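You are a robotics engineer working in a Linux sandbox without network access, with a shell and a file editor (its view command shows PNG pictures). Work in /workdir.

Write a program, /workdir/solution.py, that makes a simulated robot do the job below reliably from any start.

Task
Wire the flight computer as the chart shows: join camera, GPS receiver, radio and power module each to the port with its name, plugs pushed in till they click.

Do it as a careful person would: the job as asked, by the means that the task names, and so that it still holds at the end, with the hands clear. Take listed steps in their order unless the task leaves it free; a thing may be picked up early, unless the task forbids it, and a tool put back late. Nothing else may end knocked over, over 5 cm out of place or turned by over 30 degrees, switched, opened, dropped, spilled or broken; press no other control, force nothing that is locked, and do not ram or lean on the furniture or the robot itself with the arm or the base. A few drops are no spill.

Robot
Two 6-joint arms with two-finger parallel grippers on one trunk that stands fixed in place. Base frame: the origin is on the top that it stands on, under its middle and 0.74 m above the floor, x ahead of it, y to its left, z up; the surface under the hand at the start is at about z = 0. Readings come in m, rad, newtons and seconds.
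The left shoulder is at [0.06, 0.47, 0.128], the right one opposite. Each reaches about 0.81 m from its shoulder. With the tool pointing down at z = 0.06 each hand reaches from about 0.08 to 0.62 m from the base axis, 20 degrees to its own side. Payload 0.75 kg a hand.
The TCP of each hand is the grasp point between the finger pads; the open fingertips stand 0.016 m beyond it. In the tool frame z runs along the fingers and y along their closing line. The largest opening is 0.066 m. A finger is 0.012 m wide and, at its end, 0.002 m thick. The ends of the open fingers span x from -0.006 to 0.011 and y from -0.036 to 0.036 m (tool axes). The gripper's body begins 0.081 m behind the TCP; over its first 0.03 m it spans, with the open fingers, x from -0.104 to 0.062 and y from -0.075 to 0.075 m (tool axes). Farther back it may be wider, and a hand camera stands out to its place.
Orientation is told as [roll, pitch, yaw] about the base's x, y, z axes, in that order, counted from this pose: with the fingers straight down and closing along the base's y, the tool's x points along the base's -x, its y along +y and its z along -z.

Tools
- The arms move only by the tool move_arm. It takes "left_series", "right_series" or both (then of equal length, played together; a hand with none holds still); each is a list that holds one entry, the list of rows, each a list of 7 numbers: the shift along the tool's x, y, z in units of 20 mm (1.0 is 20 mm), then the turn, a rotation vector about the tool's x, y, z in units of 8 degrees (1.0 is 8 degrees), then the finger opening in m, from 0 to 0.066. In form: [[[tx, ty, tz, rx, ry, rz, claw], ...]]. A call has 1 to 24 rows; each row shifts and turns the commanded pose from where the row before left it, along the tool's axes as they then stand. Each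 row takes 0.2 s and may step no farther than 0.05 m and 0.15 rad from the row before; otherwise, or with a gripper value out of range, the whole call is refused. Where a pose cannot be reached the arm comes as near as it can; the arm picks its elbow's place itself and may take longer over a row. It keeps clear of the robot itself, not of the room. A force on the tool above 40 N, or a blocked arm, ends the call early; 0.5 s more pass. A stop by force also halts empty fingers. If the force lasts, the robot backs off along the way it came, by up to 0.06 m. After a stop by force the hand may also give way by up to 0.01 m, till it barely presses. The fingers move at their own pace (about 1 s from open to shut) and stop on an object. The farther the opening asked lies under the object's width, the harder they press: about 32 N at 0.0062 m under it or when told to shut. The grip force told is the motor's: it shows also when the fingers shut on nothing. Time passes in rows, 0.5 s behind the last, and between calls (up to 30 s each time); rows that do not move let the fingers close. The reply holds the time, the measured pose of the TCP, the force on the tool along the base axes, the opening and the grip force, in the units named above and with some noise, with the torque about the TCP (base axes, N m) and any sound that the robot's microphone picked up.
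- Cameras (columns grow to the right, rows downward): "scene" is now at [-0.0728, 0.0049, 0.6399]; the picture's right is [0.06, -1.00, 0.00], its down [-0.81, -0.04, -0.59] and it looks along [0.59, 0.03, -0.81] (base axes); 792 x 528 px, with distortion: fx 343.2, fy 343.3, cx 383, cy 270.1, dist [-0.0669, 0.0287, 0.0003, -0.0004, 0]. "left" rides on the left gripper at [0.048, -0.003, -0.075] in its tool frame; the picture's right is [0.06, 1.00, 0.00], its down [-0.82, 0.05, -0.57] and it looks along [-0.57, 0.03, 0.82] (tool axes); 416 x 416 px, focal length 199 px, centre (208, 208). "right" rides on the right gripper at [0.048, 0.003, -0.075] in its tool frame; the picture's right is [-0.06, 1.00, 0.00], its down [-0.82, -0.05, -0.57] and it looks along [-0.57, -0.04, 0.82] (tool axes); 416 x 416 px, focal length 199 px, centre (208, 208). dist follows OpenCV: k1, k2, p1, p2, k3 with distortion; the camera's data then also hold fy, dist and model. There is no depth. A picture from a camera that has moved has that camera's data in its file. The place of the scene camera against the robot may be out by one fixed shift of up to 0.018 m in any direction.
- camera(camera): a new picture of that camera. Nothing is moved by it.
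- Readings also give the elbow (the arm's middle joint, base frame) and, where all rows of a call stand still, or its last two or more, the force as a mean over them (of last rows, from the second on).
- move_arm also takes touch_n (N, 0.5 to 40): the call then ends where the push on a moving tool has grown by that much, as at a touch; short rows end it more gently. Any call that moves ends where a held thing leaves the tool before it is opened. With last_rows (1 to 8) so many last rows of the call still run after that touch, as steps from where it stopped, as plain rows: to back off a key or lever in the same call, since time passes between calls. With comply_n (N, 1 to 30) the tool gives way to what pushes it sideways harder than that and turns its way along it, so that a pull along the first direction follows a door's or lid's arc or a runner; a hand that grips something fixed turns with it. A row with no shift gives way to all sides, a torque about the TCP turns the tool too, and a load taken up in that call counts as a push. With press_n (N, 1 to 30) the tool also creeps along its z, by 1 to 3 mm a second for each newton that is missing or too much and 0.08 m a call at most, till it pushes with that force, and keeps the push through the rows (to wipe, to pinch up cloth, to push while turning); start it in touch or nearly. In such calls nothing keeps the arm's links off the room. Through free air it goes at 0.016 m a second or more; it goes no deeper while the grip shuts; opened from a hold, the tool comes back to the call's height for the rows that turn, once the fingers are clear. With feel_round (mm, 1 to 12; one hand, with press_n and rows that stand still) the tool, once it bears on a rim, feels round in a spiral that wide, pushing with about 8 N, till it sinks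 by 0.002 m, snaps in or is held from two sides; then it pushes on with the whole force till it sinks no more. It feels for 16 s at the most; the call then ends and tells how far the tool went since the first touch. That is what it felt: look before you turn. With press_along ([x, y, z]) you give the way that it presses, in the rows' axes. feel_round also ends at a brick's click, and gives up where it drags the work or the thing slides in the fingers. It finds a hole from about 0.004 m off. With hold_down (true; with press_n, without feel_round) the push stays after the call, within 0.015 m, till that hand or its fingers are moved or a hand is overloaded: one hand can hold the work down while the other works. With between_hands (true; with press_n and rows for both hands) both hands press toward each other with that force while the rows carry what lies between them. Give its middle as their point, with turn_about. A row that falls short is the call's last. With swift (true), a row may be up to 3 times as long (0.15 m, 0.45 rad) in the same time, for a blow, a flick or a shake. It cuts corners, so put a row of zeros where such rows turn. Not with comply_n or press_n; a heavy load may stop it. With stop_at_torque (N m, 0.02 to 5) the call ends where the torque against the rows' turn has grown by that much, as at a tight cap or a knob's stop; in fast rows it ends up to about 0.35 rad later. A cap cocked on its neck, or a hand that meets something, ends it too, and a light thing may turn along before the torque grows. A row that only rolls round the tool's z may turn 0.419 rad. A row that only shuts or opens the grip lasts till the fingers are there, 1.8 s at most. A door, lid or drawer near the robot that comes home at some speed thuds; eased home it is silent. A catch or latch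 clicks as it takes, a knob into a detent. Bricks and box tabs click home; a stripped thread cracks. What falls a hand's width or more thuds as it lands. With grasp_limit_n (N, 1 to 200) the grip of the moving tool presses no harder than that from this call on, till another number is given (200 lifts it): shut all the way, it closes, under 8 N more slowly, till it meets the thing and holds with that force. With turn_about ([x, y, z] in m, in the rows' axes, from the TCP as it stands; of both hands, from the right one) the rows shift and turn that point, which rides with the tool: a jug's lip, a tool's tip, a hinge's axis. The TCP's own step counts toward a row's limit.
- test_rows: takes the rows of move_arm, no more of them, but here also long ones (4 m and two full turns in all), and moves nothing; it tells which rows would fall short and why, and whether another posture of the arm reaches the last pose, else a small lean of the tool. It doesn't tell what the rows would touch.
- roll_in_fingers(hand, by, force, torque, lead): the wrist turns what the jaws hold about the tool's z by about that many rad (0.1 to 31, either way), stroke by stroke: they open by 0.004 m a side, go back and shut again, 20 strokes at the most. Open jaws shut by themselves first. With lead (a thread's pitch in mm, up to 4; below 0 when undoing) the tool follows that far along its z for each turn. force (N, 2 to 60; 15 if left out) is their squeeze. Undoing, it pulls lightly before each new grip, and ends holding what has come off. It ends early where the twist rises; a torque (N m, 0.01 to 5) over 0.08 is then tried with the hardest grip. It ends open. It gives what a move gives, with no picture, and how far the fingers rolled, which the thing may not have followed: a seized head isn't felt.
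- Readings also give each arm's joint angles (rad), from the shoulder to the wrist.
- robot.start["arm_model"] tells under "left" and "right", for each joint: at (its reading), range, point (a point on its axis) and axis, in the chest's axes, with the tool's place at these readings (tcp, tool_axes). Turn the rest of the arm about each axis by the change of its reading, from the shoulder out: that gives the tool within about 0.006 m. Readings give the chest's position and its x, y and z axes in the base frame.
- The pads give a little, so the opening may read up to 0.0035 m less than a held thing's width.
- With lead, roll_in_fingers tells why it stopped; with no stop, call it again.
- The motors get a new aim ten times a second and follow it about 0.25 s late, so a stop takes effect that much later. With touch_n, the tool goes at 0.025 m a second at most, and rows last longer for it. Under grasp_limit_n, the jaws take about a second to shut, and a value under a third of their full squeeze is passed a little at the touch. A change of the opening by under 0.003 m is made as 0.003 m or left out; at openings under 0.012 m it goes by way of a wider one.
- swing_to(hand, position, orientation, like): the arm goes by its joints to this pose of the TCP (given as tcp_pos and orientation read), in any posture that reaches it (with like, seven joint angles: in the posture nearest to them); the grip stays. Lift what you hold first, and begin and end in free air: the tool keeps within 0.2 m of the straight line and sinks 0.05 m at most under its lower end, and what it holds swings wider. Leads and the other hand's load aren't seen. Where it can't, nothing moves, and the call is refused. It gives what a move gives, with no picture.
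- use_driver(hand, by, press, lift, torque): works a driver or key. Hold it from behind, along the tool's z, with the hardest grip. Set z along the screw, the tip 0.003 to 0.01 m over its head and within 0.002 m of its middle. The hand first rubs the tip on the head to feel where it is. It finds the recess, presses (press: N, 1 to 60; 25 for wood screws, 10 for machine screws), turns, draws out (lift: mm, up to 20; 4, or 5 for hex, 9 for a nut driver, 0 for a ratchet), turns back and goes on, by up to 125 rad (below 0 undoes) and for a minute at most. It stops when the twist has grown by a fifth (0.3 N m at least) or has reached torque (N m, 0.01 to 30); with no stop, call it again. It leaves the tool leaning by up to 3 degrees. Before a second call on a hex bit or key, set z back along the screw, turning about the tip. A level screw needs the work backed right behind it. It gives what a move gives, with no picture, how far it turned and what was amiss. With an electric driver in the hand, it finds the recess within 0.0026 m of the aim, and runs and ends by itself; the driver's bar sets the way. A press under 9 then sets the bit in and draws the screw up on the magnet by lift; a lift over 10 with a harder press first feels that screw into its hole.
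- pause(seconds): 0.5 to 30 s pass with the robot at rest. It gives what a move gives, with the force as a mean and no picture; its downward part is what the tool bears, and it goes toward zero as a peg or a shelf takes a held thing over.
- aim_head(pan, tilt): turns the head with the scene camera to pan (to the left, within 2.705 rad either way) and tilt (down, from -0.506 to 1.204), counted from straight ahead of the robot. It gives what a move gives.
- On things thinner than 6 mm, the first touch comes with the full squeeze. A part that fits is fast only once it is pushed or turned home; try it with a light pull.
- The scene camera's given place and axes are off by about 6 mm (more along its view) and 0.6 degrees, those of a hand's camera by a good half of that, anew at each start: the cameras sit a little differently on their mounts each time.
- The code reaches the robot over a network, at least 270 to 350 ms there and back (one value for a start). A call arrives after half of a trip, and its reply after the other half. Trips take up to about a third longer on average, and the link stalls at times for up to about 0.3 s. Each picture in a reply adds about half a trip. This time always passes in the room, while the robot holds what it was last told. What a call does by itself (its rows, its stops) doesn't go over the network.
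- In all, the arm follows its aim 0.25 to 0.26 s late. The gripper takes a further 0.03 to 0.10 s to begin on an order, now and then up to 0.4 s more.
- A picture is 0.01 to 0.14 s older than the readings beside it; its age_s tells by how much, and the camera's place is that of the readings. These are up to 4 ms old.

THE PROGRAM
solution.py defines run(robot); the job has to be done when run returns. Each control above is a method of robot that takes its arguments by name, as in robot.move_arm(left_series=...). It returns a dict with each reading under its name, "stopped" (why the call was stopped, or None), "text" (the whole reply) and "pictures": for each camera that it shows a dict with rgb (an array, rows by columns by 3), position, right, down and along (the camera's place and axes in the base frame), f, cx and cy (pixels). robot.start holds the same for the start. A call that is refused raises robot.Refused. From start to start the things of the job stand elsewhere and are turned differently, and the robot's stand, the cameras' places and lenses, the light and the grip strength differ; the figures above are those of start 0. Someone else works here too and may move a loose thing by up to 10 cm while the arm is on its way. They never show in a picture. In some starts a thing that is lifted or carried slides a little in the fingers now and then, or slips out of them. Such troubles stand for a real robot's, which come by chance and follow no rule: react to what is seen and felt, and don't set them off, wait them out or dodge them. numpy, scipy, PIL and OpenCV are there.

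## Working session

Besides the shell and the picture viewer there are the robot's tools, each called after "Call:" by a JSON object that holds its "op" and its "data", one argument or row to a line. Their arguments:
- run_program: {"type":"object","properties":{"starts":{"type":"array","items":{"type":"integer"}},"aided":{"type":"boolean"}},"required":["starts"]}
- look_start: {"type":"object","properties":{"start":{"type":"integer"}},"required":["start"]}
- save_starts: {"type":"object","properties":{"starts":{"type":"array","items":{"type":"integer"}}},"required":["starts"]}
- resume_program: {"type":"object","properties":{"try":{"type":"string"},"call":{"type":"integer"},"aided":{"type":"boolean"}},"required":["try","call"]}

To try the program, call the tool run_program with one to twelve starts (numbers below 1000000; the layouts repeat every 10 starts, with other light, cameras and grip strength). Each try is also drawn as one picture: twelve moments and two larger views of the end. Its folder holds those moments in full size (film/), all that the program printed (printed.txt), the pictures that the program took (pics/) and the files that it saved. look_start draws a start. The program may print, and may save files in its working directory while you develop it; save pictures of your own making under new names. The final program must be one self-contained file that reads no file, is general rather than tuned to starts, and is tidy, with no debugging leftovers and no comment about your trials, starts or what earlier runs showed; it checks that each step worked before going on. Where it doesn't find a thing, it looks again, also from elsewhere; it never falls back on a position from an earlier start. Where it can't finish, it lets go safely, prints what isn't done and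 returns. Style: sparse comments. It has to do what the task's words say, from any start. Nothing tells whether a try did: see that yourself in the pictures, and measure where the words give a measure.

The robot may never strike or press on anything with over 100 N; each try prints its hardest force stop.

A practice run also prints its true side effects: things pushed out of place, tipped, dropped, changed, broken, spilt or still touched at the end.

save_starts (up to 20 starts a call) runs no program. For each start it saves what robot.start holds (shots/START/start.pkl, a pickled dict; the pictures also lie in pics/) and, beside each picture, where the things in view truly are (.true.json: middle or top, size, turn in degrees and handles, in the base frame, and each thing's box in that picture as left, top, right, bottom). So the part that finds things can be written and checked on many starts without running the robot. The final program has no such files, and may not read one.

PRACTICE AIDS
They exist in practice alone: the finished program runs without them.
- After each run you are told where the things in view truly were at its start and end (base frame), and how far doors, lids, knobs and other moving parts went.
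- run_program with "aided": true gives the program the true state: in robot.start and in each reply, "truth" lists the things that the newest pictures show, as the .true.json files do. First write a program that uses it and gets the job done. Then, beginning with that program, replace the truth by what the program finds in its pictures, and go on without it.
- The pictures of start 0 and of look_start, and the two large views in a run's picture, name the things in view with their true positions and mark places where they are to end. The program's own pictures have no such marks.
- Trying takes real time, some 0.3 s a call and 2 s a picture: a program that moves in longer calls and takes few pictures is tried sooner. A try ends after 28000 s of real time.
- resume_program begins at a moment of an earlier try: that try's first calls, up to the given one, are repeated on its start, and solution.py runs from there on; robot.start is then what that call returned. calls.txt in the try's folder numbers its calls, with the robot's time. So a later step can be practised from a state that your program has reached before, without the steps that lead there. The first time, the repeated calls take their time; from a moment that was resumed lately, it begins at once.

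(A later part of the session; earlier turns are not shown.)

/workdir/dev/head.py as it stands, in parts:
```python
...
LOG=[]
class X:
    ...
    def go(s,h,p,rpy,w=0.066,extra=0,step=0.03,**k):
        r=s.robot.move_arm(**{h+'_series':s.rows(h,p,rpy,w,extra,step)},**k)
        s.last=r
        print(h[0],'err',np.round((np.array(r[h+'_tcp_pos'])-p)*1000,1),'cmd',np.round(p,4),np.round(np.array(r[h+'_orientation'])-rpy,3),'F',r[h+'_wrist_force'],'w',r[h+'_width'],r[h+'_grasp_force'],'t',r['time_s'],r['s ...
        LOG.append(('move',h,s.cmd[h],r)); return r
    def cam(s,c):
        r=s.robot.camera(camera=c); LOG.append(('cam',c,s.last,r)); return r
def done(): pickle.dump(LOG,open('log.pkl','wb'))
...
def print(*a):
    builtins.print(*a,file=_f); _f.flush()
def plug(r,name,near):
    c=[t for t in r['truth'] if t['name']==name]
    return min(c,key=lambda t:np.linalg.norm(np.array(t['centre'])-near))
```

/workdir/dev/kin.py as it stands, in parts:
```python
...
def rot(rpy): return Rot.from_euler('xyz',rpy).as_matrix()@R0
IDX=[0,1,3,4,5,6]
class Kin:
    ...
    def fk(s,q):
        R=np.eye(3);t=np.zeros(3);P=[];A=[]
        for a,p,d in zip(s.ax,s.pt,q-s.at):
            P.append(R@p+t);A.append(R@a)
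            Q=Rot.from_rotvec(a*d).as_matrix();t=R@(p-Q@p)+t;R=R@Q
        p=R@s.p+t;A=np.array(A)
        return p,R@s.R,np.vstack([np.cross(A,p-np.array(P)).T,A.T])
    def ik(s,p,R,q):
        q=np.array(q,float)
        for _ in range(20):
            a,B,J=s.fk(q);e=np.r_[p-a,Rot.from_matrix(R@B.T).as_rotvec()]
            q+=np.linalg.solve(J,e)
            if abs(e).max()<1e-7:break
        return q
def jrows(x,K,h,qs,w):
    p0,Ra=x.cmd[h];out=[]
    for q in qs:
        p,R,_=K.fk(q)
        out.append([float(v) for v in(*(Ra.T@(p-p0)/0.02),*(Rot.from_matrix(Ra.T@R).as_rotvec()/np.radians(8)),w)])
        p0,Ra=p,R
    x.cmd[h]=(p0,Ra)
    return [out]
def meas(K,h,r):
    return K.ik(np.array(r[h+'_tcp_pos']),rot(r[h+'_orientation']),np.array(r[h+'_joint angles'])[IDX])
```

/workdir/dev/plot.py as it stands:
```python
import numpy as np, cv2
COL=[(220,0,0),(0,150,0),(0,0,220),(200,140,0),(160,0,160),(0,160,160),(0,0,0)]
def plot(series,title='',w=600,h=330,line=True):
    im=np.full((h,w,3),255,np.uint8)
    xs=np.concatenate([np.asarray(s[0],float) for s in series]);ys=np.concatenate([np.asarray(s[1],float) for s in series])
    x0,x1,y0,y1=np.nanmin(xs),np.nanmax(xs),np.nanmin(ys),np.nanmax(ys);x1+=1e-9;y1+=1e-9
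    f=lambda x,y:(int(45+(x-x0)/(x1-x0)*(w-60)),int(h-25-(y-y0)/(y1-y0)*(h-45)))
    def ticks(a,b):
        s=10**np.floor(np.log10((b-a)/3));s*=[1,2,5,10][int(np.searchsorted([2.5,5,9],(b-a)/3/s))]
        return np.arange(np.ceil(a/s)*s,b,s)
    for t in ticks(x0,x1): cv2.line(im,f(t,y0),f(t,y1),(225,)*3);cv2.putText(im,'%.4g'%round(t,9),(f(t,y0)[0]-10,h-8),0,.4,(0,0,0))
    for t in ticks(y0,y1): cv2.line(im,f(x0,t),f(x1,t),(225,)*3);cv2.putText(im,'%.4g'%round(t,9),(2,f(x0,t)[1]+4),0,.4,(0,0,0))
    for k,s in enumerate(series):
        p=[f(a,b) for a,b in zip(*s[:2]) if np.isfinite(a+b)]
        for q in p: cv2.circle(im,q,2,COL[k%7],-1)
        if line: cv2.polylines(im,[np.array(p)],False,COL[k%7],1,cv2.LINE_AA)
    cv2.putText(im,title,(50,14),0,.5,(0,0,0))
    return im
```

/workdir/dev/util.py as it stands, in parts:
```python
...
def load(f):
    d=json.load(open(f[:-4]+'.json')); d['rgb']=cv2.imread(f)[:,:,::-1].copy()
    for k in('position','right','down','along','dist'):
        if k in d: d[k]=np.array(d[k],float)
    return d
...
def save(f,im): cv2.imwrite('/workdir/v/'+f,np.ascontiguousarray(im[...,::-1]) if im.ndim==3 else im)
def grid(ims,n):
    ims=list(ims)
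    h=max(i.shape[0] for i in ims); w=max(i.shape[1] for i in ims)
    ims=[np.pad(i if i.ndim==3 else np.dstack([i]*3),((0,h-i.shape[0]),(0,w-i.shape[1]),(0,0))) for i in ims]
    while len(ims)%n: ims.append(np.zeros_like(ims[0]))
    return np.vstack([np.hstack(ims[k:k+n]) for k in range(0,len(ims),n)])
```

```bash
cd /workdir; cat $(ls -d runs/* | tail -1)/trace.txt | tr -s ' '
```

```text
r err [0.7 1.2 1.1] cmd [ 0.2 -0.4 0.2] [ 0. 0. -0.] F [3.3, 0.2, 2.8] w 0.0659 0.1 t 2.3 
l err [-0.6 -1. 6.7] cmd [0.3 0. 0.1] [-0. 0. 0.] F [0.4, -0.2, 2.7] w 0.0659 0.1 t 4.4 
zero [ 1 -8 -3 -1 3 -4] [ 0.1 -0.7 5.5] 7.3
zero [ 1 -6 -5 1 5 -5] [-0.1 -0.8 4.8] 10.2
zero [ 1 -7 -2 1 3 -4] [-0.2 -0.4 4.4] 13.1
zero [ 1 -7 -2 0 3 -4] [-0.2 -0.3 3.9] 15.9
degauss [ 0 9 1 -4 5 3] [ 0.1 1.7 -4.6] 19.0
degauss [ 1 2 2 -6 3 5] [ 0.4 1.2 -1.4] 22.1
degauss [ 2 6 4 -6 3 5] [-0.3 1.5 -3.6] 25.2
degauss [ 0 0 5 -2 2 1] [-0.1 1.7 -1.4] 28.3
degauss [ 2 6 6 -4 0 3] [-1. 1.4 -4.9] 31.4
degauss [ 2 1 7 -7 -2 8] [-0.3 1.2 -2.3] 34.4
degauss2 [ 3 -1 9 -7 -1 7] [-0.8 1.7 -1.9] 39.5
degauss2 [ 2 2 9 -6 -1 6] [-0.6 1.9 -3.2] 44.6
degauss2 [ 3 4 7 -10 0 12] [-0.5 1.7 -3.4] 49.7
degauss2 [ 1 3 8 -8 0 5] [ 0. 2.1 -3.4] 54.8
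degauss2 [ 3 5 7 -7 1 4] [-1.1 1.7 -4.2] 59.8
degauss2 [ 2 3 7 -6 4 4] [-0.5 2.4 -3.1] 64.9
pulse15 [ 2 3 6 -6 3 7] [-0.5 2. -3. ] 66.2
pulse15 [ 2 3 6 -6 4 7] [-0.5 2.3 -2.9] 67.5
pulse-15 [ 2 2 7 -5 2 3] [-0.8 2.1 -2.8] 68.8
pulse-15 [ 1 3 4 -1 3 0] [-1. 1.6 -2.7] 70.1
pulse20 [ 1 4 4 -1 4 0] [-0.9 1.6 -3.2] 71.3
pulse20 [ 2 3 6 -4 1 5] [-0.8 1.5 -3.2] 72.6
pulse-20 [ 2 3 6 -5 1 5] [-0.5 1.5 -2.9] 73.9
pulse-20 [ 2 2 7 -4 4 4] [-1. 2.2 -2.7] 75.2
pulse25 [ 2 4 4 -3 4 3] [-0.8 1.8 -3. ] 76.5
pulse25 [ 2 3 6 -6 2 6] [-0.6 1.9 -3.2] 77.8
pulse-25 [ 1 2 7 -4 3 3] [-0.8 2.2 -2.8] 79.1
pulse-25 [ 1 1 6 -3 4 4] [-0.8 2.1 -2.3] 80.3
pulse30 [ 2 8 7 -3 3 5] [-1. 2.4 -6.1] 81.6
pulse30 [ 1 8 7 -3 -1 2] [-0.8 1.8 -6.2] 82.9
pulse-30 [ 1 -3 5 -3 2 3] [-0.4 1.4 -0.1] 84.2
pulse-30 [ 1 -3 4 -4 3 5] [-0.2 1.5 0.3] 85.4
pulse35 [ 2 9 4 -6 6 5] [-0.6 2.3 -5.6] 86.7
pulse35 [ 2 12 4 -3 6 6] [-1. 2.5 -7.4] 88.0
pulse-35 [ 1 -10 7 -4 -1 6] [-0.2 1.2 3.3] 89.3
pulse-35 [ 1 -10 7 -6 0 9] [-0.2 1.2 3.3] 90.6
pulse40 [ 1 12 7 -4 5 7] [-0.9 3.1 -8.3] 91.9
pulse40 [ 2 12 9 -4 0 0] [-1.2 2.6 -8.6] 93.2
pulse-40 [ 1 -10 9 -2 0 0] [-0.9 1.7 2.3] 94.4
pulse-40 [ 2 -12 9 -5 0 5] [-0.4 1.5 4. ] 95.7
dg4 [ 1 7 9 -5 -1 1] [-0.6 2.1 -5.9] 98.8
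dg8 [ 3 13 8 -6 3 7] [-1.1 2.7 -8.6] 101.8
dg12 [ 2 16 11 -9 -1 9] [ -0.5 3.2 -10.7] 104.9
dg8 [ 2 11 11 -7 3 3] [-0.8 3.7 -8.4] 108.0
dg4 [ 2 8 12 -4 2 2] [-1.6 3.6 -7.8] 111.1
dg0 [ 2 5 14 -7 -1 5] [-1.1 3.4 -6.5] 114.2
dg-4 [ 2 0 12 -7 4 5] [-0.9 3.5 -3.1] 117.3
dg-8 [ 2 -2 11 -6 4 4] [-0.9 3.3 -2.2] 120.3
dg-4 [ 1 -2 12 -6 4 1] [-0.5 3.7 -2.4] 123.4
dg0 [ 1 1 21 -8 -1 3] [-1.1 5.2 -6.5] 126.5
far [ 4 16 10 -4 1 6] [ -2.5 2.5 -11.1] 128.4
zero [ 3 13 12 -5 -1 7] [ -1.8 3. -10.3] 133.3
far [ 2 16 10 0 5 -3] [ -2.3 3.7 -11.5] 135.1
zero [ 1 13 12 -3 1 0] [ -1.3 3.7 -10.1] 140.0
far [ 5 18 7 -1 5 1] [ -3.4 2.7 -11.7] 141.9
zero [ 4 16 8 -1 5 1] [ -2.7 3. -10.5] 146.8
```

```bash
cd /workdir; cat > dev/t3.py <<'EOF'
import sys,glob; sys.path.insert(0,'dev')
from kin import *
from plot import *
from util import grid,save
np.set_printoptions(precision=2,suppress=True,linewidth=200)
S=[]
for run in('005_start0','003_start0'):
    L=pickle.load(open(f'runs/{run}/log.pkl','rb'));h='left';K=Kin(L[0][3],h)
    M=[(c,r) for k,hh,c,r in L if k=='move' and hh=='left']
    e=[];t=[]
    for c,r in M:
        q=meas(K,h,r);qc=K.ik(*c,q);p,R,J=K.fk(q)
        F=np.array(r[h+'_wrist_force']);T=np.array(r[h+'_ft_torque'])
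        tau=J.T@np.r_[F,T+np.cross(-0.2*R[:,2],F)]
        e.append((qc-q)*1000);t.append(tau)
    S.append((np.array(e),np.array(t)))
save('h.png',grid([plot([(e[:,j],t[:,j]) for e,t in S],f'joint {j} tau vs err',600,330,False) for j in range(6)],3))
EOF
python3 dev/t3.py
```

```text
(no output)
```

View /workdir/v/h.png

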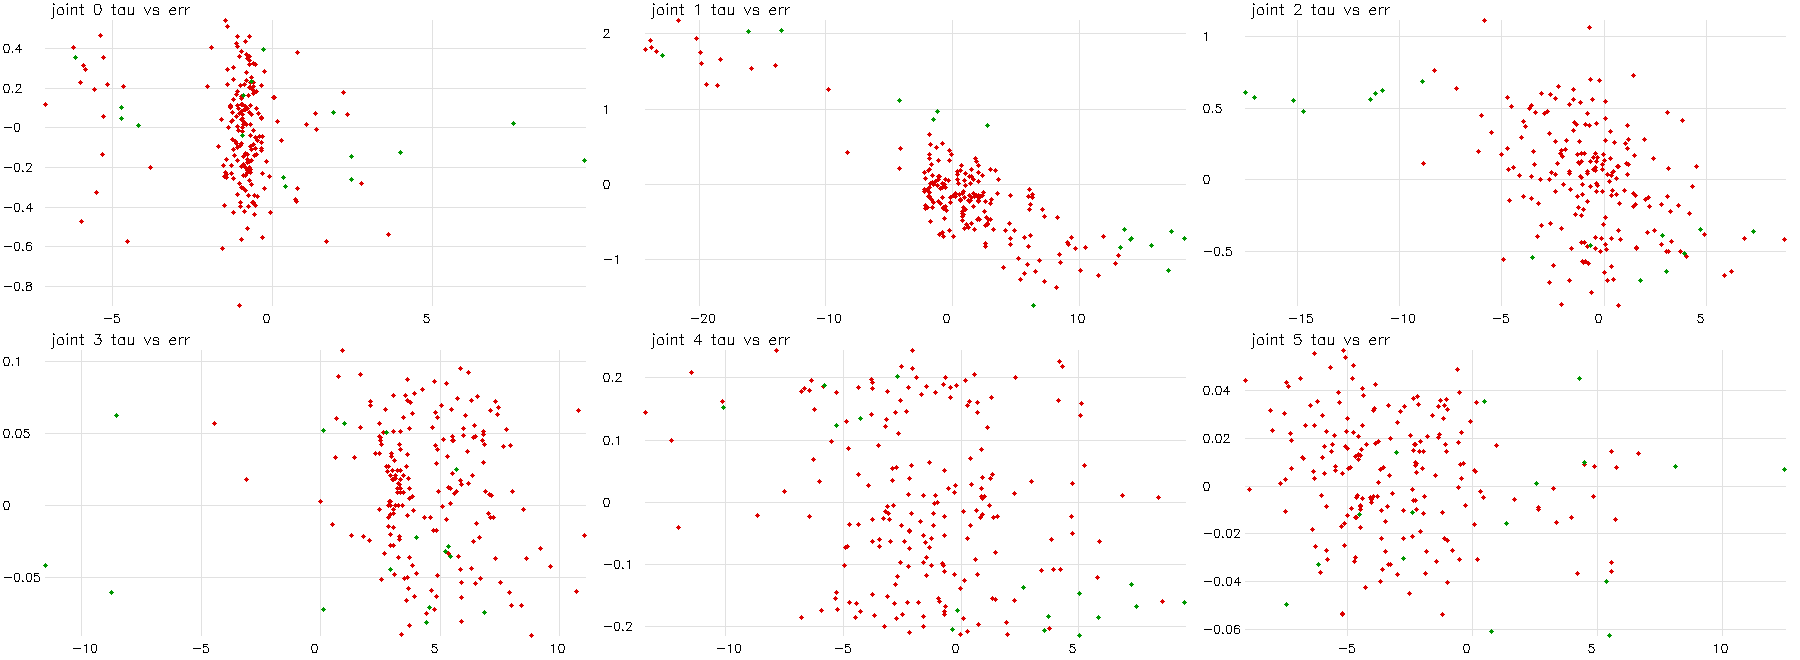

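```bash
cd /workdir; (cat dev/head.py; cat dev/kin.py) > solution.py; cat >> solution.py <<'EOF'
def run(robot):
    np.set_printoptions(precision=1,suppress=True,linewidth=200)
    x=X(robot); LOG.append(('start',None,None,robot.start))
    h='left';K=Kin(robot.start,h)
    x.go('right',[0.25,-0.40,0.2],[0,0,0])
    r=x.go(h,[0.30,0.0,0.08],[0,-0.436,0])
    q0=K.ik(*x.cmd[h],np.array(r[h+'_joint angles'])[IDX]);p0=x.cmd[h][0].copy();Ra=x.cmd[h][1].copy()
    def show(tag,r): print(tag,((np.array(r[h+'_joint angles'])[IDX]-q0)*1000).round(0).astype(int),(np.array(r[h+'_tcp_pos'])-p0)*1000,r['time_s'])
    def do(tag,ds,v=True):
        r=robot.move_arm(left_series=jrows(x,K,h,[q0+np.array(d)/1000 for d in ds],0.066))
        if v: show(tag,r)
    A=np.array([8,32,-12,10,10,10.])
    def probe(tag):
        do(tag+'+',[A*.7,A*1.4,A*1.4,A*.7,A*0]);do(tag+'-',[-A*.7,-A*1.4,-A*1.4,-A*.7,A*0])
    probe('before');probe('before')
    for k in range(20): do('degauss',[A*(-1)**(j)*(1-j/10) for j in range(11)],k%5==0)
    probe('after');probe('after')
    r=robot.swing_to(hand=h,position=[float(v) for v in p0],orientation=[0,-0.436,0]);show('swing',r)
    x.cmd[h]=(p0,Ra)
    probe('reset');probe('reset')
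    for k in range(10):
        r=robot.move_arm(left_series=[[[0,0.004,0,0,0,0,0.066]]*24])
    show('240 x 0.08mm',r)
    for k in range(10):
        r=robot.move_arm(left_series=[[[0,0,0,0,0,0.004,0.066]]*24])
    show('240 x 0.56mrad',r)
    done()
EOF
```

```text
(no output)
```

Call:
{"op": "run_program", "data": {
  "starts": [0]
}}

```text
start 0: the program ran to its end; ended at 204 s after 55 calls; force stops 0; side effects: none; picture: runs/009_start0/film.png
truly, at the start (base frame, m): black lead middle [0.191, 0.035, 0.003]; black plug middle [0.315, 0.079, 0.006], turned -101.0 degrees; black plug middle [0.291, -0.049, 0.006], turned -101.0 degrees; white lead middle [0.156, 0.192, 0.003]; white plug middle [0.286, 0.189, 0.006], turned -121.0 degrees; white plug middle [0.218, 0.078, 0.006], turned -121.0 degrees; white lead middle [0.148, -0.039, 0.004]; white plug middle [0.267, 0.017, 0.006], turned -95.0 degrees; white plug middle [0.255, -0.113, 0.006], turned -95.0 degrees; red lead middle [0.132, -0.22, 0.003]; red plug middle [0.249, -0.161, 0.006], turned -93.0 degrees; red plug middle [0.243, -0.291, 0.006], turned -93.0 degrees; wiring chart middle [0.587, -0.077, 0.133], turned -88.0 degrees; parts bin middle [0.47, 0.36, 0.03], turned -90.0 degrees; parts bin middle [0.47, -0.46, 0.03], turned -90.0 degrees
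truly, at the end (base frame, m): black lead middle [0.191, 0.035, 0.003]; black plug middle [0.315, 0.079, 0.006], turned -101.0 degrees; black plug middle [0.291, -0.049, 0.006], turned -101.0 degrees; white lead middle [0.156, 0.192, 0.003]; white plug middle [0.286, 0.189, 0.006], turned -121.0 degrees; white plug middle [0.218, 0.078, 0.006], turned -121.0 degrees; white lead middle [0.148, -0.039, 0.004]; white plug middle [0.267, 0.017, 0.006], turned -95.0 degrees; white plug middle [0.255, -0.113, 0.006], turned -95.0 degrees; red lead middle [0.132, -0.22, 0.003]; red plug middle [0.249, -0.161, 0.006], turned -93.0 degrees; red plug middle [0.243, -0.291, 0.006], turned -93.0 degrees; parts bin middle [0.47, -0.46, 0.03], turned -90.0 degrees; wiring chart middle [0.587, -0.077, 0.133], turned -88.0 degrees; parts bin middle [0.47, -0.61, 0.03], turned -90.0 degrees; parts bin middle [0.47, 0.36, 0.03], turned -90.0 degrees
```

```bash
cd /workdir; cat $(ls -d runs/* | tail -1)/trace.txt | tr -s ' '
```

```text
r err [0.6 1.3 1. ] cmd [ 0.2 -0.4 0.2] [ 0. 0. -0.] F [3.3, 0.3, 2.8] w 0.0659 0.1 t 2.3 
l err [-0.3 -0.3 6. ] cmd [0.3 0. 0.1] [-0. 0. 0.] F [0.5, -0.5, 2.4] w 0.0659 0.1 t 4.4 
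before+ [ 2 22 -5 2 9 1] [ -1.2 1.1 -10.2] 6.3
before- [ -5 -11 9 -4 -1 -1] [2.5 2.7 3.1] 8.2
before+ [ 6 17 2 -5 -1 6] [-2.1 0.2 -9.7] 10.1
before- [ -3 -14 14 -5 -5 -1] [1.4 2.5 4. ] 12.0
degauss [ 2 5 7 -5 1 4] [-0.3 1.7 -4.1] 15.1
degauss [ 2 5 6 -5 1 1] [-0.5 1.5 -4.1] 30.6
degauss [ 0 7 6 -5 6 1] [-0.3 2.7 -5.1] 46.0
degauss [ 0 5 11 -7 4 3] [-0.2 3.7 -5.5] 61.4
after+ [ 6 17 7 -7 9 1] [ -2.6 3.2 -10.8] 75.6
after- [ -1 -12 20 -12 1 -1] [1.4 5.3 1.2] 77.5
after+ [ 4 17 7 -7 9 -1] [ -1.5 3.7 -11. ] 79.4
after- [ -1 -19 20 -14 -5 -1] [1.4 4.1 5. ] 81.3
swing [-1 5 16 0 -3 -3] [-0.7 3.9 -7.3] 82.4
reset+ [ 2 36 2 2 8 4] [ -2.7 2.9 -20.2] 84.2
reset- [-1 8 13 -4 -3 -1] [ 0.1 3.1 -7.4] 86.1
reset+ [ 0 40 -3 9 11 -4] [ -2.6 2.7 -20.6] 88.0
reset- [ 0 5 14 -4 -3 6] [-0.9 3.1 -6.7] 89.9
240 x 0.08mm [-14 -40 128 -5 -46 11] [ -2.8 26.4 -17.9] 146.8
240 x 0.56mrad [ -17 -58 137 -4 -55 -118] [ -1.7 26.3 -11.8] 203.6
```

```bash
cd /workdir; cat > dev/fine.py <<'EOF'
BAND=np.array([3.,12,4,3,3,3])/1000
class Fine:
    def __init__(s,x,K,h,w):
        s.x,s.K,s.h,s.w=x,K,h,w;s.r=x.last
        s.qc=K.ik(*x.cmd[h],s.q());s.side=np.clip((s.qc-s.q())/BAND,-1,1);s.off=np.zeros(3)
    def q(s): return np.array(s.r[s.h+'_joint angles'])[IDX]
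    def pose(s):
        R=rot(s.r[s.h+'_orientation']);return np.array(s.r[s.h+'_tcp_pos'])+R@s.off,R
    def jac(s):
        J=s.K.fk(s.q())[2];d=s.pose()[1]@s.off
        J[:3]+=np.cross(J[3:].T,d).T
        return J
    def send(s,n=1,**k):
        s.r=s.x.robot.move_arm(**{s.h+'_series':jrows(s.x,s.K,s.h,[s.qc]*n,s.w)},**k);s.x.last=s.r
        LOG.append(('move',s.h,s.x.cmd[s.h],s.r))
    def step(s,P,Rg,gain=0.8,wx=1):
        p,R=s.pose();e=np.r_[P-p,Rot.from_matrix(Rg@R.T).as_rotvec()];J=s.jac()
        W=np.array([wx,1,1,.03,.03,.03])
        dq=np.linalg.solve(J,e)
        use=np.ones(6,bool)
        if abs(dq[1])<0.014: use[1]=False
        for _ in range(2):
            A=J[:,use]*W[:,None];dq=np.zeros(6)
            dq[use]=np.linalg.solve(A.T@A+1e-4*np.eye(use.sum()),A.T@(e*W))
        lever=np.linalg.norm(J*W[:,None],axis=0)
        side=np.where(abs(dq)*lever>0.00012,np.sign(dq),s.side)
        if not use[1]: side[1]=0
        s.qc=s.qc+gain*dq+(side-s.side)*BAND;s.side=side
        s.send();return e,dq
EOF
(cat dev/head.py dev/kin.py dev/fine.py) > solution.py; cat >> solution.py <<'EOF'
def run(robot):
    np.set_printoptions(precision=1,suppress=True,linewidth=200)
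    x=X(robot); LOG.append(('start',None,None,robot.start))
    h='left';K=Kin(robot.start,h);rng=np.random.default_rng(0)
    x.go('right',[0.25,-0.40,0.2],[0,0,0])
    for P0 in([0.30,0.0,0.07],[0.28,0.25,0.07]):
        r=x.go(h,P0,[0,-0.436,0]);Rg=rot([0,-.436,0])
        f=Fine(x,K,h,0.066);f.off=Rg.T@[.03,0,-.014];P=np.array(P0)+Rg@f.off
        for t in range(3):
            for k in range(10):
                q=f.q();e,dq=f.step(P,Rg);print(k,(f.pose()[0]-P)*1000,'rot',e[3:]*1000,'want',dq*1000,'got',(f.q()-q)*1000)
                if np.linalg.norm(f.pose()[0]-P)<0.0004:break
            P=P+rng.normal(0,.0015,3)
        for k in range(12):
            P=P+[.0015,0,0];q=f.q();e,dq=f.step(P,Rg);print('adv',(f.pose()[0]-P)*1000,'rot',e[3:]*1000,'want',dq*1000,'got',(f.q()-q)*1000)
    done()
EOF
```

```text
(no output)
```

Call:
{"op": "run_program", "data": {
  "starts": [0]
}}

```text
start 0: the program ran to its end; ended at 96 s after 84 calls; force stops 0; side effects: none; picture: runs/010_start0/film.png
truly, at the start (base frame, m): black lead middle [0.191, 0.035, 0.003]; black plug middle [0.315, 0.079, 0.006], turned -101.0 degrees; black plug middle [0.291, -0.049, 0.006], turned -101.0 degrees; white lead middle [0.156, 0.192, 0.003]; white plug middle [0.286, 0.189, 0.006], turned -121.0 degrees; white plug middle [0.218, 0.078, 0.006], turned -121.0 degrees; white lead middle [0.148, -0.039, 0.004]; white plug middle [0.267, 0.017, 0.006], turned -95.0 degrees; white plug middle [0.255, -0.113, 0.006], turned -95.0 degrees; red lead middle [0.132, -0.22, 0.003]; red plug middle [0.249, -0.161, 0.006], turned -93.0 degrees; red plug middle [0.243, -0.291, 0.006], turned -93.0 degrees; wiring chart middle [0.587, -0.077, 0.133], turned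 -88.0 degrees; parts bin middle [0.47, 0.36, 0.03], turned -90.0 degrees; parts bin middle [0.47, -0.46, 0.03], turned -90.0 degrees
truly, at the end (base frame, m): black lead middle [0.191, 0.035, 0.003]; black plug middle [0.315, 0.079, 0.006], turned -101.0 degrees; black plug middle [0.291, -0.049, 0.006], turned -101.0 degrees; white lead middle [0.156, 0.192, 0.003]; white plug middle [0.286, 0.189, 0.006], turned -121.0 degrees; white plug middle [0.218, 0.078, 0.006], turned -121.0 degrees; white lead middle [0.148, -0.039, 0.004]; white plug middle [0.267, 0.017, 0.006], turned -95.0 degrees; white plug middle [0.255, -0.113, 0.006], turned -95.0 degrees; red lead middle [0.132, -0.22, 0.003]; red plug middle [0.249, -0.161, 0.006], turned -93.0 degrees; red plug middle [0.243, -0.291, 0.006], turned -93.0 degrees; parts bin middle [0.47, 0.36, 0.03], turned -90.0 degrees; parts bin middle [0.47, -0.46, 0.03], turned -90.0 degrees; parts bin middle [0.47, 0.51, 0.03], turned -90.0 degrees; parts bin middle [0.47, -0.61, 0.03], turned -90.0 degrees
```

```bash
cd /workdir; cat $(ls -d runs/* | tail -1)/trace.txt | tr -s ' ' | sed 's/\[ /[/g; s/\. / /g'
```

```text
r err [0.7 1.2 1.1] cmd [0.2 -0.4 0.2] [0 0 -0.] F [3.3, 0.2, 2.8] w 0.0659 0.1 t 2.3 
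l err [-0.3 -1 6.5] cmd [0.3 0 0.1] [-0 -0 0.] F [0.4, -0.3, 2.7] w 0.0659 0.1 t 4.4 
0 [-0.2 0.5 -1 ] rot [4.5 2 2.1] want [-3.1 0 21.7 -0.1 -25.6 4.3] got [0 0 25 -3 -28 10.]
1 [-0.1 1 -1 ] rot [8.2 2 3.8] want [-0.2 0 -3.8 1.3 3 -2.8] got [-1 0 2 -2 2 0.]
2 [0.2 0.6 -0.1] rot [6.3 2 3 ] want [-0 0 -3.8 1.6 0.8 -2.8] got [0 0 -4 0 1 -1.]
3 [0.8 -1.9 1.4] rot [6.3 2 3 ] want [0.2 0 -0.8 1.3 -1 -1.4] got [0 0 -5 2 -3 0.]
4 [-0.8 0.1 0.1] rot [16.3 4 4.6] want [0.2 0 3.8 1.1 4.4 -2 ] got [0 0 3 3 5 -2.]
5 [0.9 1 0.3] rot [8.2 -1 2.8] want [-1 0 0.9 -1.9 -2.7 -1.4] got [0 0 0 -5 0 -2.]
6 [-0 0.7 -0.4] rot [4.5 4 6.1] want [0.7 0 -0 3.6 -3 1.5] got [0 0 0 5 0 0.]
7 [0.5 -0.7 0.3] rot [6.3 -2 2.9] want [1 0 -0.3 -2.3 -1.8 0.8] got [0 0 0 -3 -7 2.]
8 [-0.7 0.3 0 ] rot [10.9 4 5.1] want [-0.1 0 0 2.3 3.6 -1.6] got [0 0 -1 7 9 -4.]
9 [0.2 0.5 -1 ] rot [6.3 -3 2.9] want [-0.3 0 1.3 -3.5 -3.7 0.8] got [0 0 7 -9 -9 7.]
0 [-0.6 0.6 0.3] rot [9.1 2 2.2] want [0.6 0 -7.1 1.4 7.2 -4.9] got [1 0 -7 0 12 -8.]
1 [-0.4 -0.9 0.7] rot [1.8 4 7.8] want [-2.4 0 -0.2 3.9 -5.1 1.3] got [-3 0 -6 11 -3 -9.]
2 [0.6 -0 -1.3] rot [8.2 -5 10.8] want [0.7 0 4 -5.8 -1.2 9.1] got [0 0 9 -9 -9 14.]
3 [-0.3 0.5 -0.8] rot [10.9 2 5.1] want [1.5 0 -4.8 0.9 8.3 -1.5] got [2 0 0 0 5 0.]
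4 [-0.2 -0 1.4] rot [8.2 2 4.8] want [-0.5 0 -3 1.2 1.3 -2 ] got [1 0 -9 0 9 0.]
5 [-0 -0.1 -0.8] rot [8.1 4 0.8] want [-1.7 0 3.7 2.4 -5.8 -4.3] got [-3 0 7 7 -12 -9.]
6 [1 1.1 0.1] rot [10 -3 8.6] want [1.4 0 -1.8 -3.7 3.8 4.4] got [0 0 -1 -5 7 4.]
7 [-1 -0.7 0.6] rot [4.5 2 4.1] want [1.8 0 -0.1 1.7 -2.5 1.6] got [3 0 -2 0 -2 7.]
8 [-0.5 -0.4 -1.3] rot [10.9 2 4.1] want [-2.4 0 1.8 0.3 -1.6 -3.1] got [-3 0 5 5 -7 -9.]
9 [1.1 0.5 0 ] rot [10.9 -3 8.1] want [0.6 0 -3.4 -3.8 6.4 2.5] got [0 0 -3 -5 7 2.]
0 [0.1 0 1.8] rot [7.3 2 5.4] want [2 0 -2.2 1.5 -0.5 0.9] got [3 0 -7 -2 5 3.]
1 [-0.6 -0.8 0.7] rot [9.1 4 2.2] want [-1.2 0 5.3 2.3 -7.3 -2.6] got [0 0 3 0 -7 0.]
2 [-0.4 -0.2 -0.4] rot [12.7 4 7.9] want [-2.2 0 1.6 2 -0.4 -1.5] got [0 0 5 0 -3 0.]
3 [-0 1.2 -1.6] rot [10.9 2 7.1] want [-0.9 0 -1.8 0.7 2.2 -1 ] got [-5 0 0 9 2 0.]
4 [0.8 1 1.2] rot [12.7 -5 0.9] want [2.7 0 -3.2 -5.7 1.7 -1.9] got [2 0 -7 -6 8 -5.]
5 [-0.8 -0.6 0.7] rot [6.3 2 5 ] want [1 0 3.6 1.2 -7.4 2.1] got [2 0 2 2 -7 -2.]
6 [0.2 -0.5 -0.7] rot [12.7 -0 9.9] want [-1.5 0 2.8 -1.7 -2.8 2.3] got [0 0 7 -7 -8 5.]
7 [0.1 1.1 -1.3] rot [13.6 6 11.4] want [-0.6 0 -4.1 4.2 7.4 -0.6] got [-2 0 -2 9 5 -3.]
8 [-0.1 -0.4 1.7] rot [10.9 -3 5.1] want [2.1 0 -3 -3.5 1.3 0.9] got [2 -1 -7 -4 7 3.]
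9 [-0.3 -0.9 0.8] rot [12.7 2 3.9] want [-0.9 0 5.4 -0.1 -5.7 -1.6] got [1 0 4 -3 -7 2.]
adv [-1.3 -0 0.1] rot [14.5 4 6.8] want [-9 0 5.8 1.1 -6.7 -6.9] got [-7 0 5 0 -2 -2.]
adv [0.6 0.1 -0.7] rot [10.9 4 5.1] want [-6.5 0 -0.2 2.3 -6.3 -7.7] got [-8 0 0 9 -10 -17.]
adv [-0.7 0.7 -0.7] rot [15.4 -3 12.2] want [1.7 9.3 -17.3 -5 19.7 4.3] got [3 6 -7 -9 12 12.]
adv [-1.2 -1.1 1.5] rot [8.1 4 1.8] want [-4.9 0 -3 2.9 -4.2 -9 ] got [-2 0 -9 2 3 -14.]
adv [-0 0.2 0.5] rot [6.4 4 12 ] want [-7 0 4.2 2.6 -8.8 0.9] got [-8 0 2 5 -7 0.]
adv [-0 -0.2 0.8] rot [12.7 0 3.9] want [-2.5 0 2.3 -1.8 -6.5 -3.6] got [0 0 0 -5 -3 -3.]
adv [-0.3 -0.2 -0.2] rot [12.7 6 9 ] want [-4.5 0 1.7 3.7 -6 -3.7] got [-6 0 2 7 -7 -4.]
adv [0.1 1.4 -1.8] rot [17.2 -0 8 ] want [-0.8 9.9 -17.4 -2.9 18.5 -2.5] got [0 11 -11 -11 16 2.]
adv [-1.1 -0.3 -0.2] rot [1.8 6 3.9] want [-3.6 0 -7.4 6.1 -0.6 -6.4] got [-3 0 -8 12 0 -10.]
adv [-0.6 0.3 -0.9] rot [9.1 -3 6.2] want [-3.9 0 0.8 -4.1 -4.7 -0.8] got [-2 0 5 -5 -7 0.]
adv [0.1 0.7 -0.5] rot [10 2 8.7] want [-3.9 0 -2.9 0.7 -2.1 -2.5] got [-5 0 -2 2 0 -4.]
adv [-0.6 0.3 0.6] rot [10.9 2 7.1] want [-2.4 0 -1.4 0.5 -4.1 -2.5] got [-2 0 -3 2 0 -3.]
l err [0.3 0 -0.9] cmd [0.3 0.2 0.1] [-0 -0 0.] F [2.0, -4.2, -0.8] w 0.0659 0.1 t 53.4 
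0 [-0.7 1.6 -1.3] rot [1.8 2 -6.2] want [2.5 0 -3.7 1.6 8 -5.4] got [0 -2 2 3 5 -12.]
1 [-1 1.6 -1 ] rot [-8.2 -1 0.2] want [-0 0 -5 2 -0.1 0.6] got [2 0 0 -1 3 10.]
2 [-0.6 -0.9 -0.4] rot [-6.3 1 -7 ] want [-2 0 -3.6 2 -3.5 -7.1] got [0 0 -2 0 -10 -1.]
3 [0.4 -0.3 -0.3] rot [2.7 2 -0.7] want [-2.2 0 -2 1 5.1 -4.5] got [-5 0 -1 8 2 -19.]
4 [0.8 0.2 0.7] rot [-1.8 -3 5.2] want [2.5 0 -0.9 -1.5 4.7 7.9] got [0 0 -4 -3 5 3.]
5 [0.6 -0.1 1.2] rot [-2.7 0 1.7] want [1.6 0 2.4 0.6 -2.8 4.1] got [3 -2 0 -4 3 9.]
6 [-0.2 -0.3 0.5] rot [-2.7 2 -1.3] want [-0.6 0 3.9 1.5 -5.6 -0.2] got [0 0 4 0 -7 14.]
7 [0.1 -0.3 0.4] rot [6.3 2 -11 ] want [-1.4 0 2 -1.4 -2.3 -11.1] got [-1 0 1 0 -1 -23.]
8 [-0.1 -0 -0.1] rot [-3.6 2 8.3] want [-1.6 0 0.4 3.4 -1.3 4.7] got [0 0 2 0 -6 14.]
0 [-0.6 0.7 -0.9] rot [6.3 2 -2 ] want [7.5 0 -1.7 2 7 0 ] got [10 0 0 2 13 3.]
1 [-0.1 -0.6 0.6] rot [-1.8 -2 -0.8] want [0.1 0 -2.9 -1 1.2 -0.1] got [0 0 -5 0 1 -5.]
2 [0.1 -1 1.1] rot [-1.8 1 2.2] want [-2.1 0 1.9 0.8 -2.4 0.8] got [0 0 0 -2 -3 7.]
3 [0.2 0.3 -0.4] rot [2.7 2 -1.7] want [-2.2 0 3.9 -0.1 -3.6 -3.1] got [-2 0 5 0 -4 4.]
4 [-0.8 0.5 -0.6] rot [3.6 0 -5.3] want [2 0 -1.2 -0.8 2.7 -3.9] got [-1 0 0 6 6 -25.]
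5 [1.3 -0.9 0.4] rot [-8.2 -2.9 12.2] want [-2.2 0 -1.9 0.7 -2.8 10.1] got [-4 0 -3 -2 -7 9.]
6 [0.3 0.1 0.3] rot [5.4 -0 4.5] want [4.1 0 1.1 -0.4 6.4 5.6] got [5 -2 1 -4 5 16.]
7 [0.1 0.2 0.1] rot [3.6 2 -7.3] want [0.6 0 1 0.2 -0.6 -6.7] got [0 0 0 0 2 -14.]
0 [1.1 -0.4 1.2] rot [-4.5 0 6.9] want [9.7 0 6.3 2.1 -2.1 15.9] got [5 0 2 7 -2 15.]
1 [0.8 -0.2 0.7] rot [6.4 -3 -5.1] want [3.8 0 5.6 -5.2 -2.6 1.5] got [2 0 4 -3 -2 0.]
2 [-0.5 -0.5 -0.2] rot [4.5 -3 -2.9] want [3.4 0 3.6 -4.3 -0.9 2.5] got [5 0 3 -4 0 4.]
3 [-0.8 1.4 -1.2] rot [1.8 -2 2.8] want [-1.3 0 -0 -2.1 0.9 1.9] got [-1 0 4 -1 -2 0.]
4 [-0.4 0.6 0.3] rot [-1.8 -3 3.2] want [0.5 0 -3.8 -0.8 -0.3 2.7] got [3 0 -4 -4 6 7.]
5 [0.3 -1.2 0.5] rot [-0.9 2 -0.4] want [-2.6 0 0.7 1.8 -6.1 -3.4] got [-2 0 0 0 -9 -7.]
6 [-1 0.8 -1 ] rot [2.7 2 6.3] want [-0.8 0 0.9 1.7 2.8 2.5] got [-3 0 2 9 3 -4.]
7 [0.5 0.9 -0 ] rot [1.8 -5 2.8] want [0.1 0 -2.6 -3.9 0.2 3.1] got [0 0 -2 -4 0 2.]
8 [0.5 -1.1 0.7] rot [0.9 -1 0.4] want [2.5 0 0.1 -0.3 -1.7 2 ] got [3 0 0 -7 -3 7.]
9 [0.1 -0.5 -0 ] rot [4.5 4 4.1] want [-0.9 0 1.5 2.9 2.1 -0.7] got [-3 0 0 9 0 -5.]
adv [1 1.1 0.9] rot [6.3 -1 -0 ] want [-1.2 0 2.4 -2.3 -5.9 -2 ] got [0 -1 4 -12 -2 2.]
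adv [-0.9 0.3 -0.7] rot [0.9 6 5.4] want [-5.7 0 2 5.9 -13.2 -5.1] got [-7 0 3 10 -14 -7.]
adv [-0.5 0.5 0.2] rot [12.7 -1 5.9] want [-7 0 -1.7 -2.4 -5.9 -6.2] got [-3 0 -3 -3 -1 -2.]
adv [0.4 -0.4 0.7] rot [12.7 2 5.9] want [-8.2 0 1.4 -0.1 -12.4 -8.1] got [-9 0 0 0 -11 -14.]
adv [-1.4 1 -1.7] rot [17.2 4 13.1] want [1.4 12.6 -12.6 0.7 17.6 4.6] got [0 10 -6 3 9 4.]
adv [-0.6 -2 1.2] rot [10 -3 4.6] want [-5.9 0 -4.9 -3.2 -3.4 -5.6] got [0 2 -10 -1 2 0.]
adv [-0 0.2 0.3] rot [12.7 4 5.9] want [-11.5 0 4.6 -0.2 -9.6 -9.1] got [-9 0 7 -9 -9 0.]
adv [-1.2 1.2 -0.6] rot [12.7 7 6 ] want [-8.1 0 0.2 4.7 -8.9 -11.5] got [-9 0 0 12 -5 -16.]
adv [-0.3 0.1 -1.1] rot [15.4 -0 7.2] want [0.3 13.5 -17.1 -2.8 15.4 0.8] got [-3 10 -11 0 3 -5.]
adv [-0.2 0.4 0.7] rot [10 -0 7.6] want [-4.3 0 -3.8 -0.5 0.5 -3 ] got [0 0 -7 -3 11 0.]
adv [-0.2 -1.4 1 ] rot [4.5 4 4.1] want [-8.7 0 2.6 2.5 -14.5 -7.6] got [-5 0 2 0 -14 3.]
adv [-0.6 -0.1 0.4] rot [17.2 6.1 1.1] want [-9.7 0 3.5 0.7 -8.4 -14.5] got [-6 0 2 0 -4 -14.]
```

```bash
cd /workdir; cat > dev/t3.py <<'EOF'
import sys,glob; sys.path.insert(0,'dev')
from kin import *
from plot import *
from util import grid,save
np.set_printoptions(precision=2,suppress=True,linewidth=200)
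L=pickle.load(open(f'runs/010_start0/log.pkl','rb'));h='left';K=Kin(L[0][3],h)
M=[(c,r) for k,hh,c,r in L if k=='move' and hh=='left']
Q=np.array([np.array(r[h+'_joint angles'])[IDX] for c,r in M]);C=np.array([K.ik(*c,q) for (c,r),q in zip(M,Q)])
n=np.arange(43)
save('h.png',grid([plot([(n,(C[:43,j]-Q[1,j])*1000),(n,(Q[:43,j]-Q[1,j])*1000)],f'joint {j}',900,300) for j in range(6)],2))
EOF
python3 dev/t3.py
```

```text
(no output)
```

View /workdir/v/h.png

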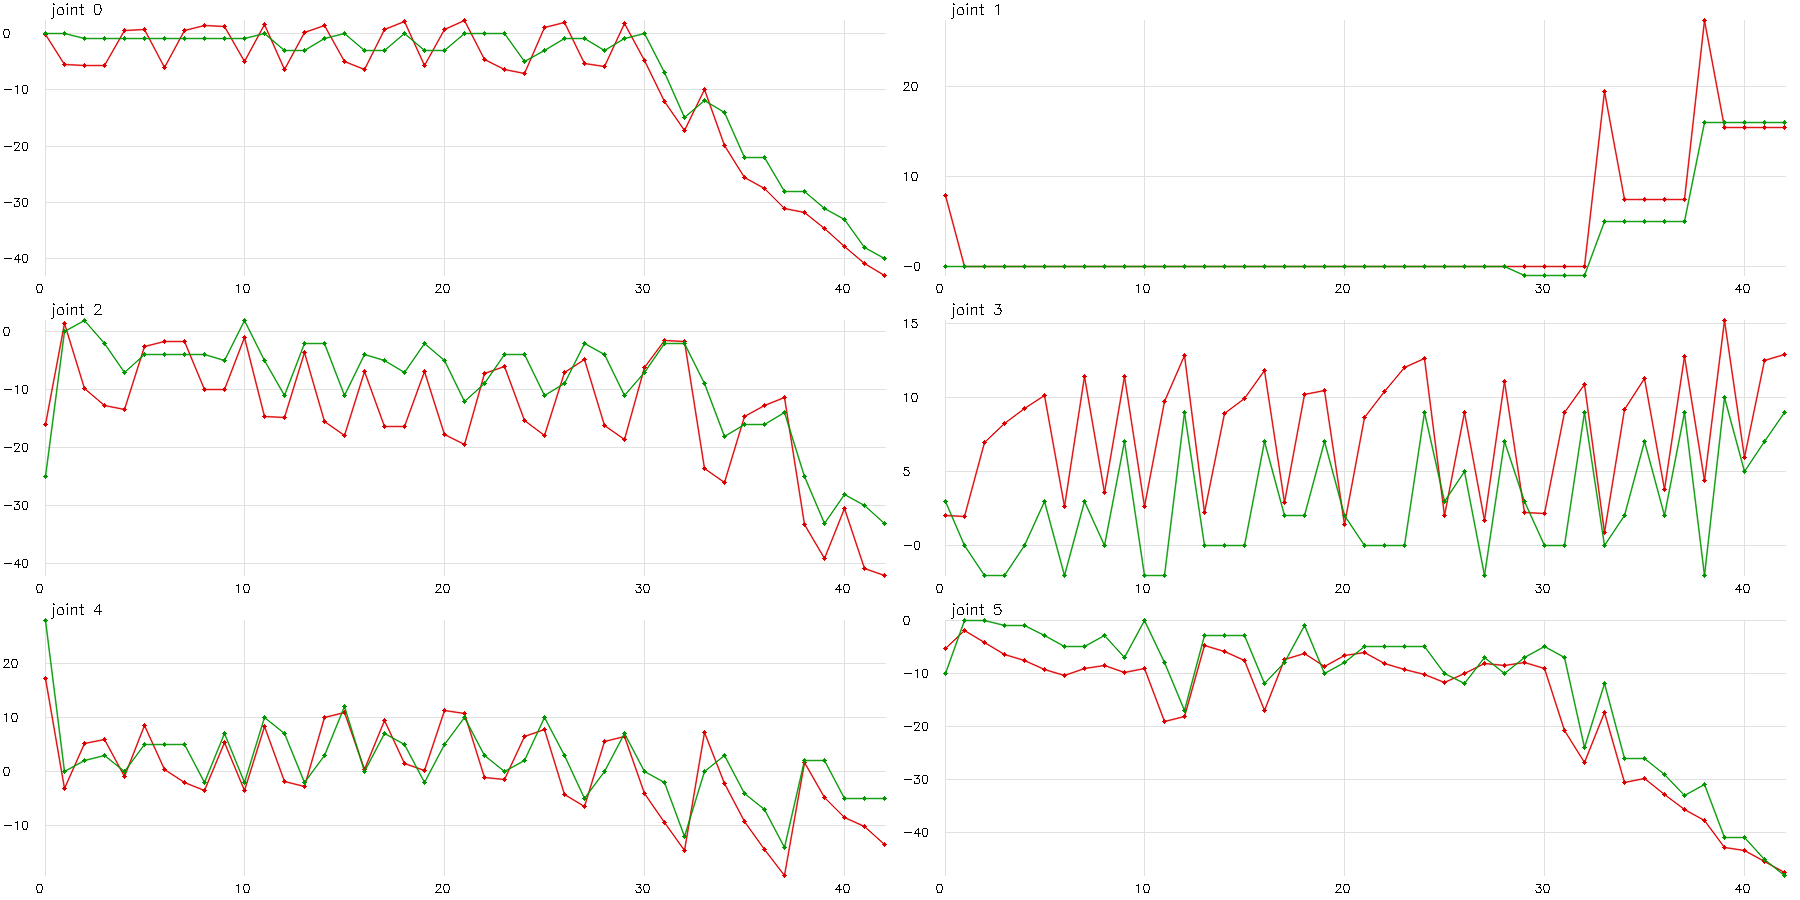

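```bash
cd /workdir; sed -i 's/^BAND=.*/BAND=np.array([2.5,12,3.5,1.5,1.5,0.5])\/1000/' dev/fine.py; (cat dev/head.py dev/kin.py dev/fine.py) > solution.py; cat >> solution.py <<'EOF'
KP=np.array([80,85,80,30,35,15.])
def extra(r): return [l for l in r['text'].split('\n') if not l.startswith(('left','right','chest','head','time'))] or ''
def run(robot):
    np.set_printoptions(precision=1,suppress=True,linewidth=200)
    x=X(robot); LOG.append(('start',None,None,robot.start))
    x.go('right',[0.25,-0.40,0.2],[0,0,0])
    h='left';T=-0.35;K=Kin(robot.start,h)
    t=plug(robot.start,'black plug',[.291,-.049,0]);yaw=np.radians(t['yaw']+90);d=np.array([np.cos(yaw),np.sin(yaw),0])
    p=np.array(t['centre'])-0.002*d
    o=[0,T,yaw]
    x.go(h,[p[0],p[1],0.10],o,0.04)
    x.go(h,[p[0],p[1],0.04],o,0.04)
    x.go(h,[p[0],p[1],0.013],o,0.04,step=0.005)
    x.go(h,[p[0],p[1],0.018],o,0.04)
    r=robot.move_arm(left_series=[[[0,0,0,0,0,0,0.0]]]);r=x.cam(h)
    x.go(h,[p[0],p[1],0.06],o,0.0)
    x.go(h,[0.32,-0.03,0.04],[0,T,-0.017],0.0);r=x.cam(h);t=plug(r,'black plug',[.32,-.03,.03]);print(t)
    Rg=rot([0,T,-0.017]);f=Fine(x,K,h,0.0)
    f.off=Rg.T@(np.array(t['centre'])+[.0255,0,0]-x.last[h+'_tcp_pos'])
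    port=np.array([.3595,-.030,.028])
    def settle(P,tol,n=12):
        for k in range(n):
            e=f.pose()[0]-P
            if np.linalg.norm(e*[.4,1,1])<tol:break
            f.step(P,Rg,0.7,0.4)
        print('settled',k,(f.pose()[0]-port)*1000)
    for dy,dz in((0,.008),(0,0)):
        P=port+[-.004,dy,dz];settle(P,.0006);x.cam(h)
        P=port+[-.0015,dy,dz];settle(P,.0005);r=x.cam(h);print(plug(r,'black plug',port))
        q0=f.qc.copy();J=f.jac();u=J[0]/KP
        for F in list(range(2,26,2))+[12,0]:
            f.qc=q0+u*F;f.send(3)
            print(F,(f.pose()[0]-port)*1000,'qc-q',(f.qc-f.q())*1000,f.r.get(h+'_mean force'),f.r[h+'_ft_torque'],extra(f.r))
            if F in(8,16,24): r=x.cam(h);print(plug(r,'black plug',port))
        r=x.cam(h);print(plug(r,'black plug',port))
    f.w=0.035;f.send();r=x.cam(h);print(plug(r,'black plug',port))
    done()
EOF
```

```text
(no output)
```

Call:
{"op": "run_program", "data": {
  "starts": [0],
  "aided": true
}}

```text
start 0: the program crashed; ended at 55 s after 46 calls; force stops 0; side effects: rig lead0 b is still touched; picture: runs/011_start0/film.png
truly, at the start (base frame, m): black lead middle [0.191, 0.035, 0.003]; black plug middle [0.315, 0.079, 0.006], turned -101.0 degrees; black plug middle [0.291, -0.049, 0.006], turned -101.0 degrees; white lead middle [0.156, 0.192, 0.003]; white plug middle [0.286, 0.189, 0.006], turned -121.0 degrees; white plug middle [0.218, 0.078, 0.006], turned -121.0 degrees; white lead middle [0.148, -0.039, 0.004]; white plug middle [0.267, 0.017, 0.006], turned -95.0 degrees; white plug middle [0.255, -0.113, 0.006], turned -95.0 degrees; red lead middle [0.132, -0.22, 0.003]; red plug middle [0.249, -0.161, 0.006], turned -93.0 degrees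; red plug middle [0.243, -0.291, 0.006], turned -93.0 degrees; wiring chart middle [0.587, -0.077, 0.133], turned -88.0 degrees; parts bin middle [0.47, 0.36, 0.03], turned -90.0 degrees; parts bin middle [0.47, -0.46, 0.03], turned -90.0 degrees
truly, at the end (base frame, m): black lead middle [0.213, 0.034, 0.01]; black plug middle [0.315, 0.079, 0.006], turned -101.0 degrees; black plug middle [0.334, -0.032, 0.036], turned -90.0 degrees; white lead middle [0.156, 0.192, 0.003]; white plug middle [0.286, 0.189, 0.006], turned -121.0 degrees; white plug middle [0.218, 0.078, 0.006], turned -121.0 degrees; white lead middle [0.148, -0.039, 0.004]; white plug middle [0.267, 0.017, 0.006], turned -95.0 degrees; white plug middle [0.255, -0.113, 0.006], turned -95.0 degrees; red lead middle [0.132, -0.22, 0.003]; red plug middle [0.249, -0.161, 0.006], turned -93.0 degrees; red plug middle [0.243, -0.291, 0.006], turned -93.0 degrees; wiring chart middle [0.587, -0.077, 0.133], turned -88.0 degrees; parts bin middle [0.47, -0.46, 0.03], turned -90.0 degrees; parts bin middle [0.47, -0.61, 0.03], turned -90.0 degrees; parts bin middle [0.47, 0.36, 0.03], turned -90.0 degrees
Traceback (most recent call last):
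  File "solution.py", line 128, in run
    f.qc=q0+u*F;f.send(3)
                ~~~~~~^^^
  File "solution.py", line 81, in send
    s.r=s.x.robot.move_arm(**{s.h+'_series':jrows(s.x,s.K,s.h,[s.qc]*n,s.w)},**k);s.x.last=s.r
        ~~~~~~~~~~~~~~~~~~^^^^^^^^^^^^^^^^^^^^^^^^^^^^^^^^^^^^^^^^^^^^^^^^^^^^^^^
Refused: row 1 steps farther than a row can; nothing moved
```

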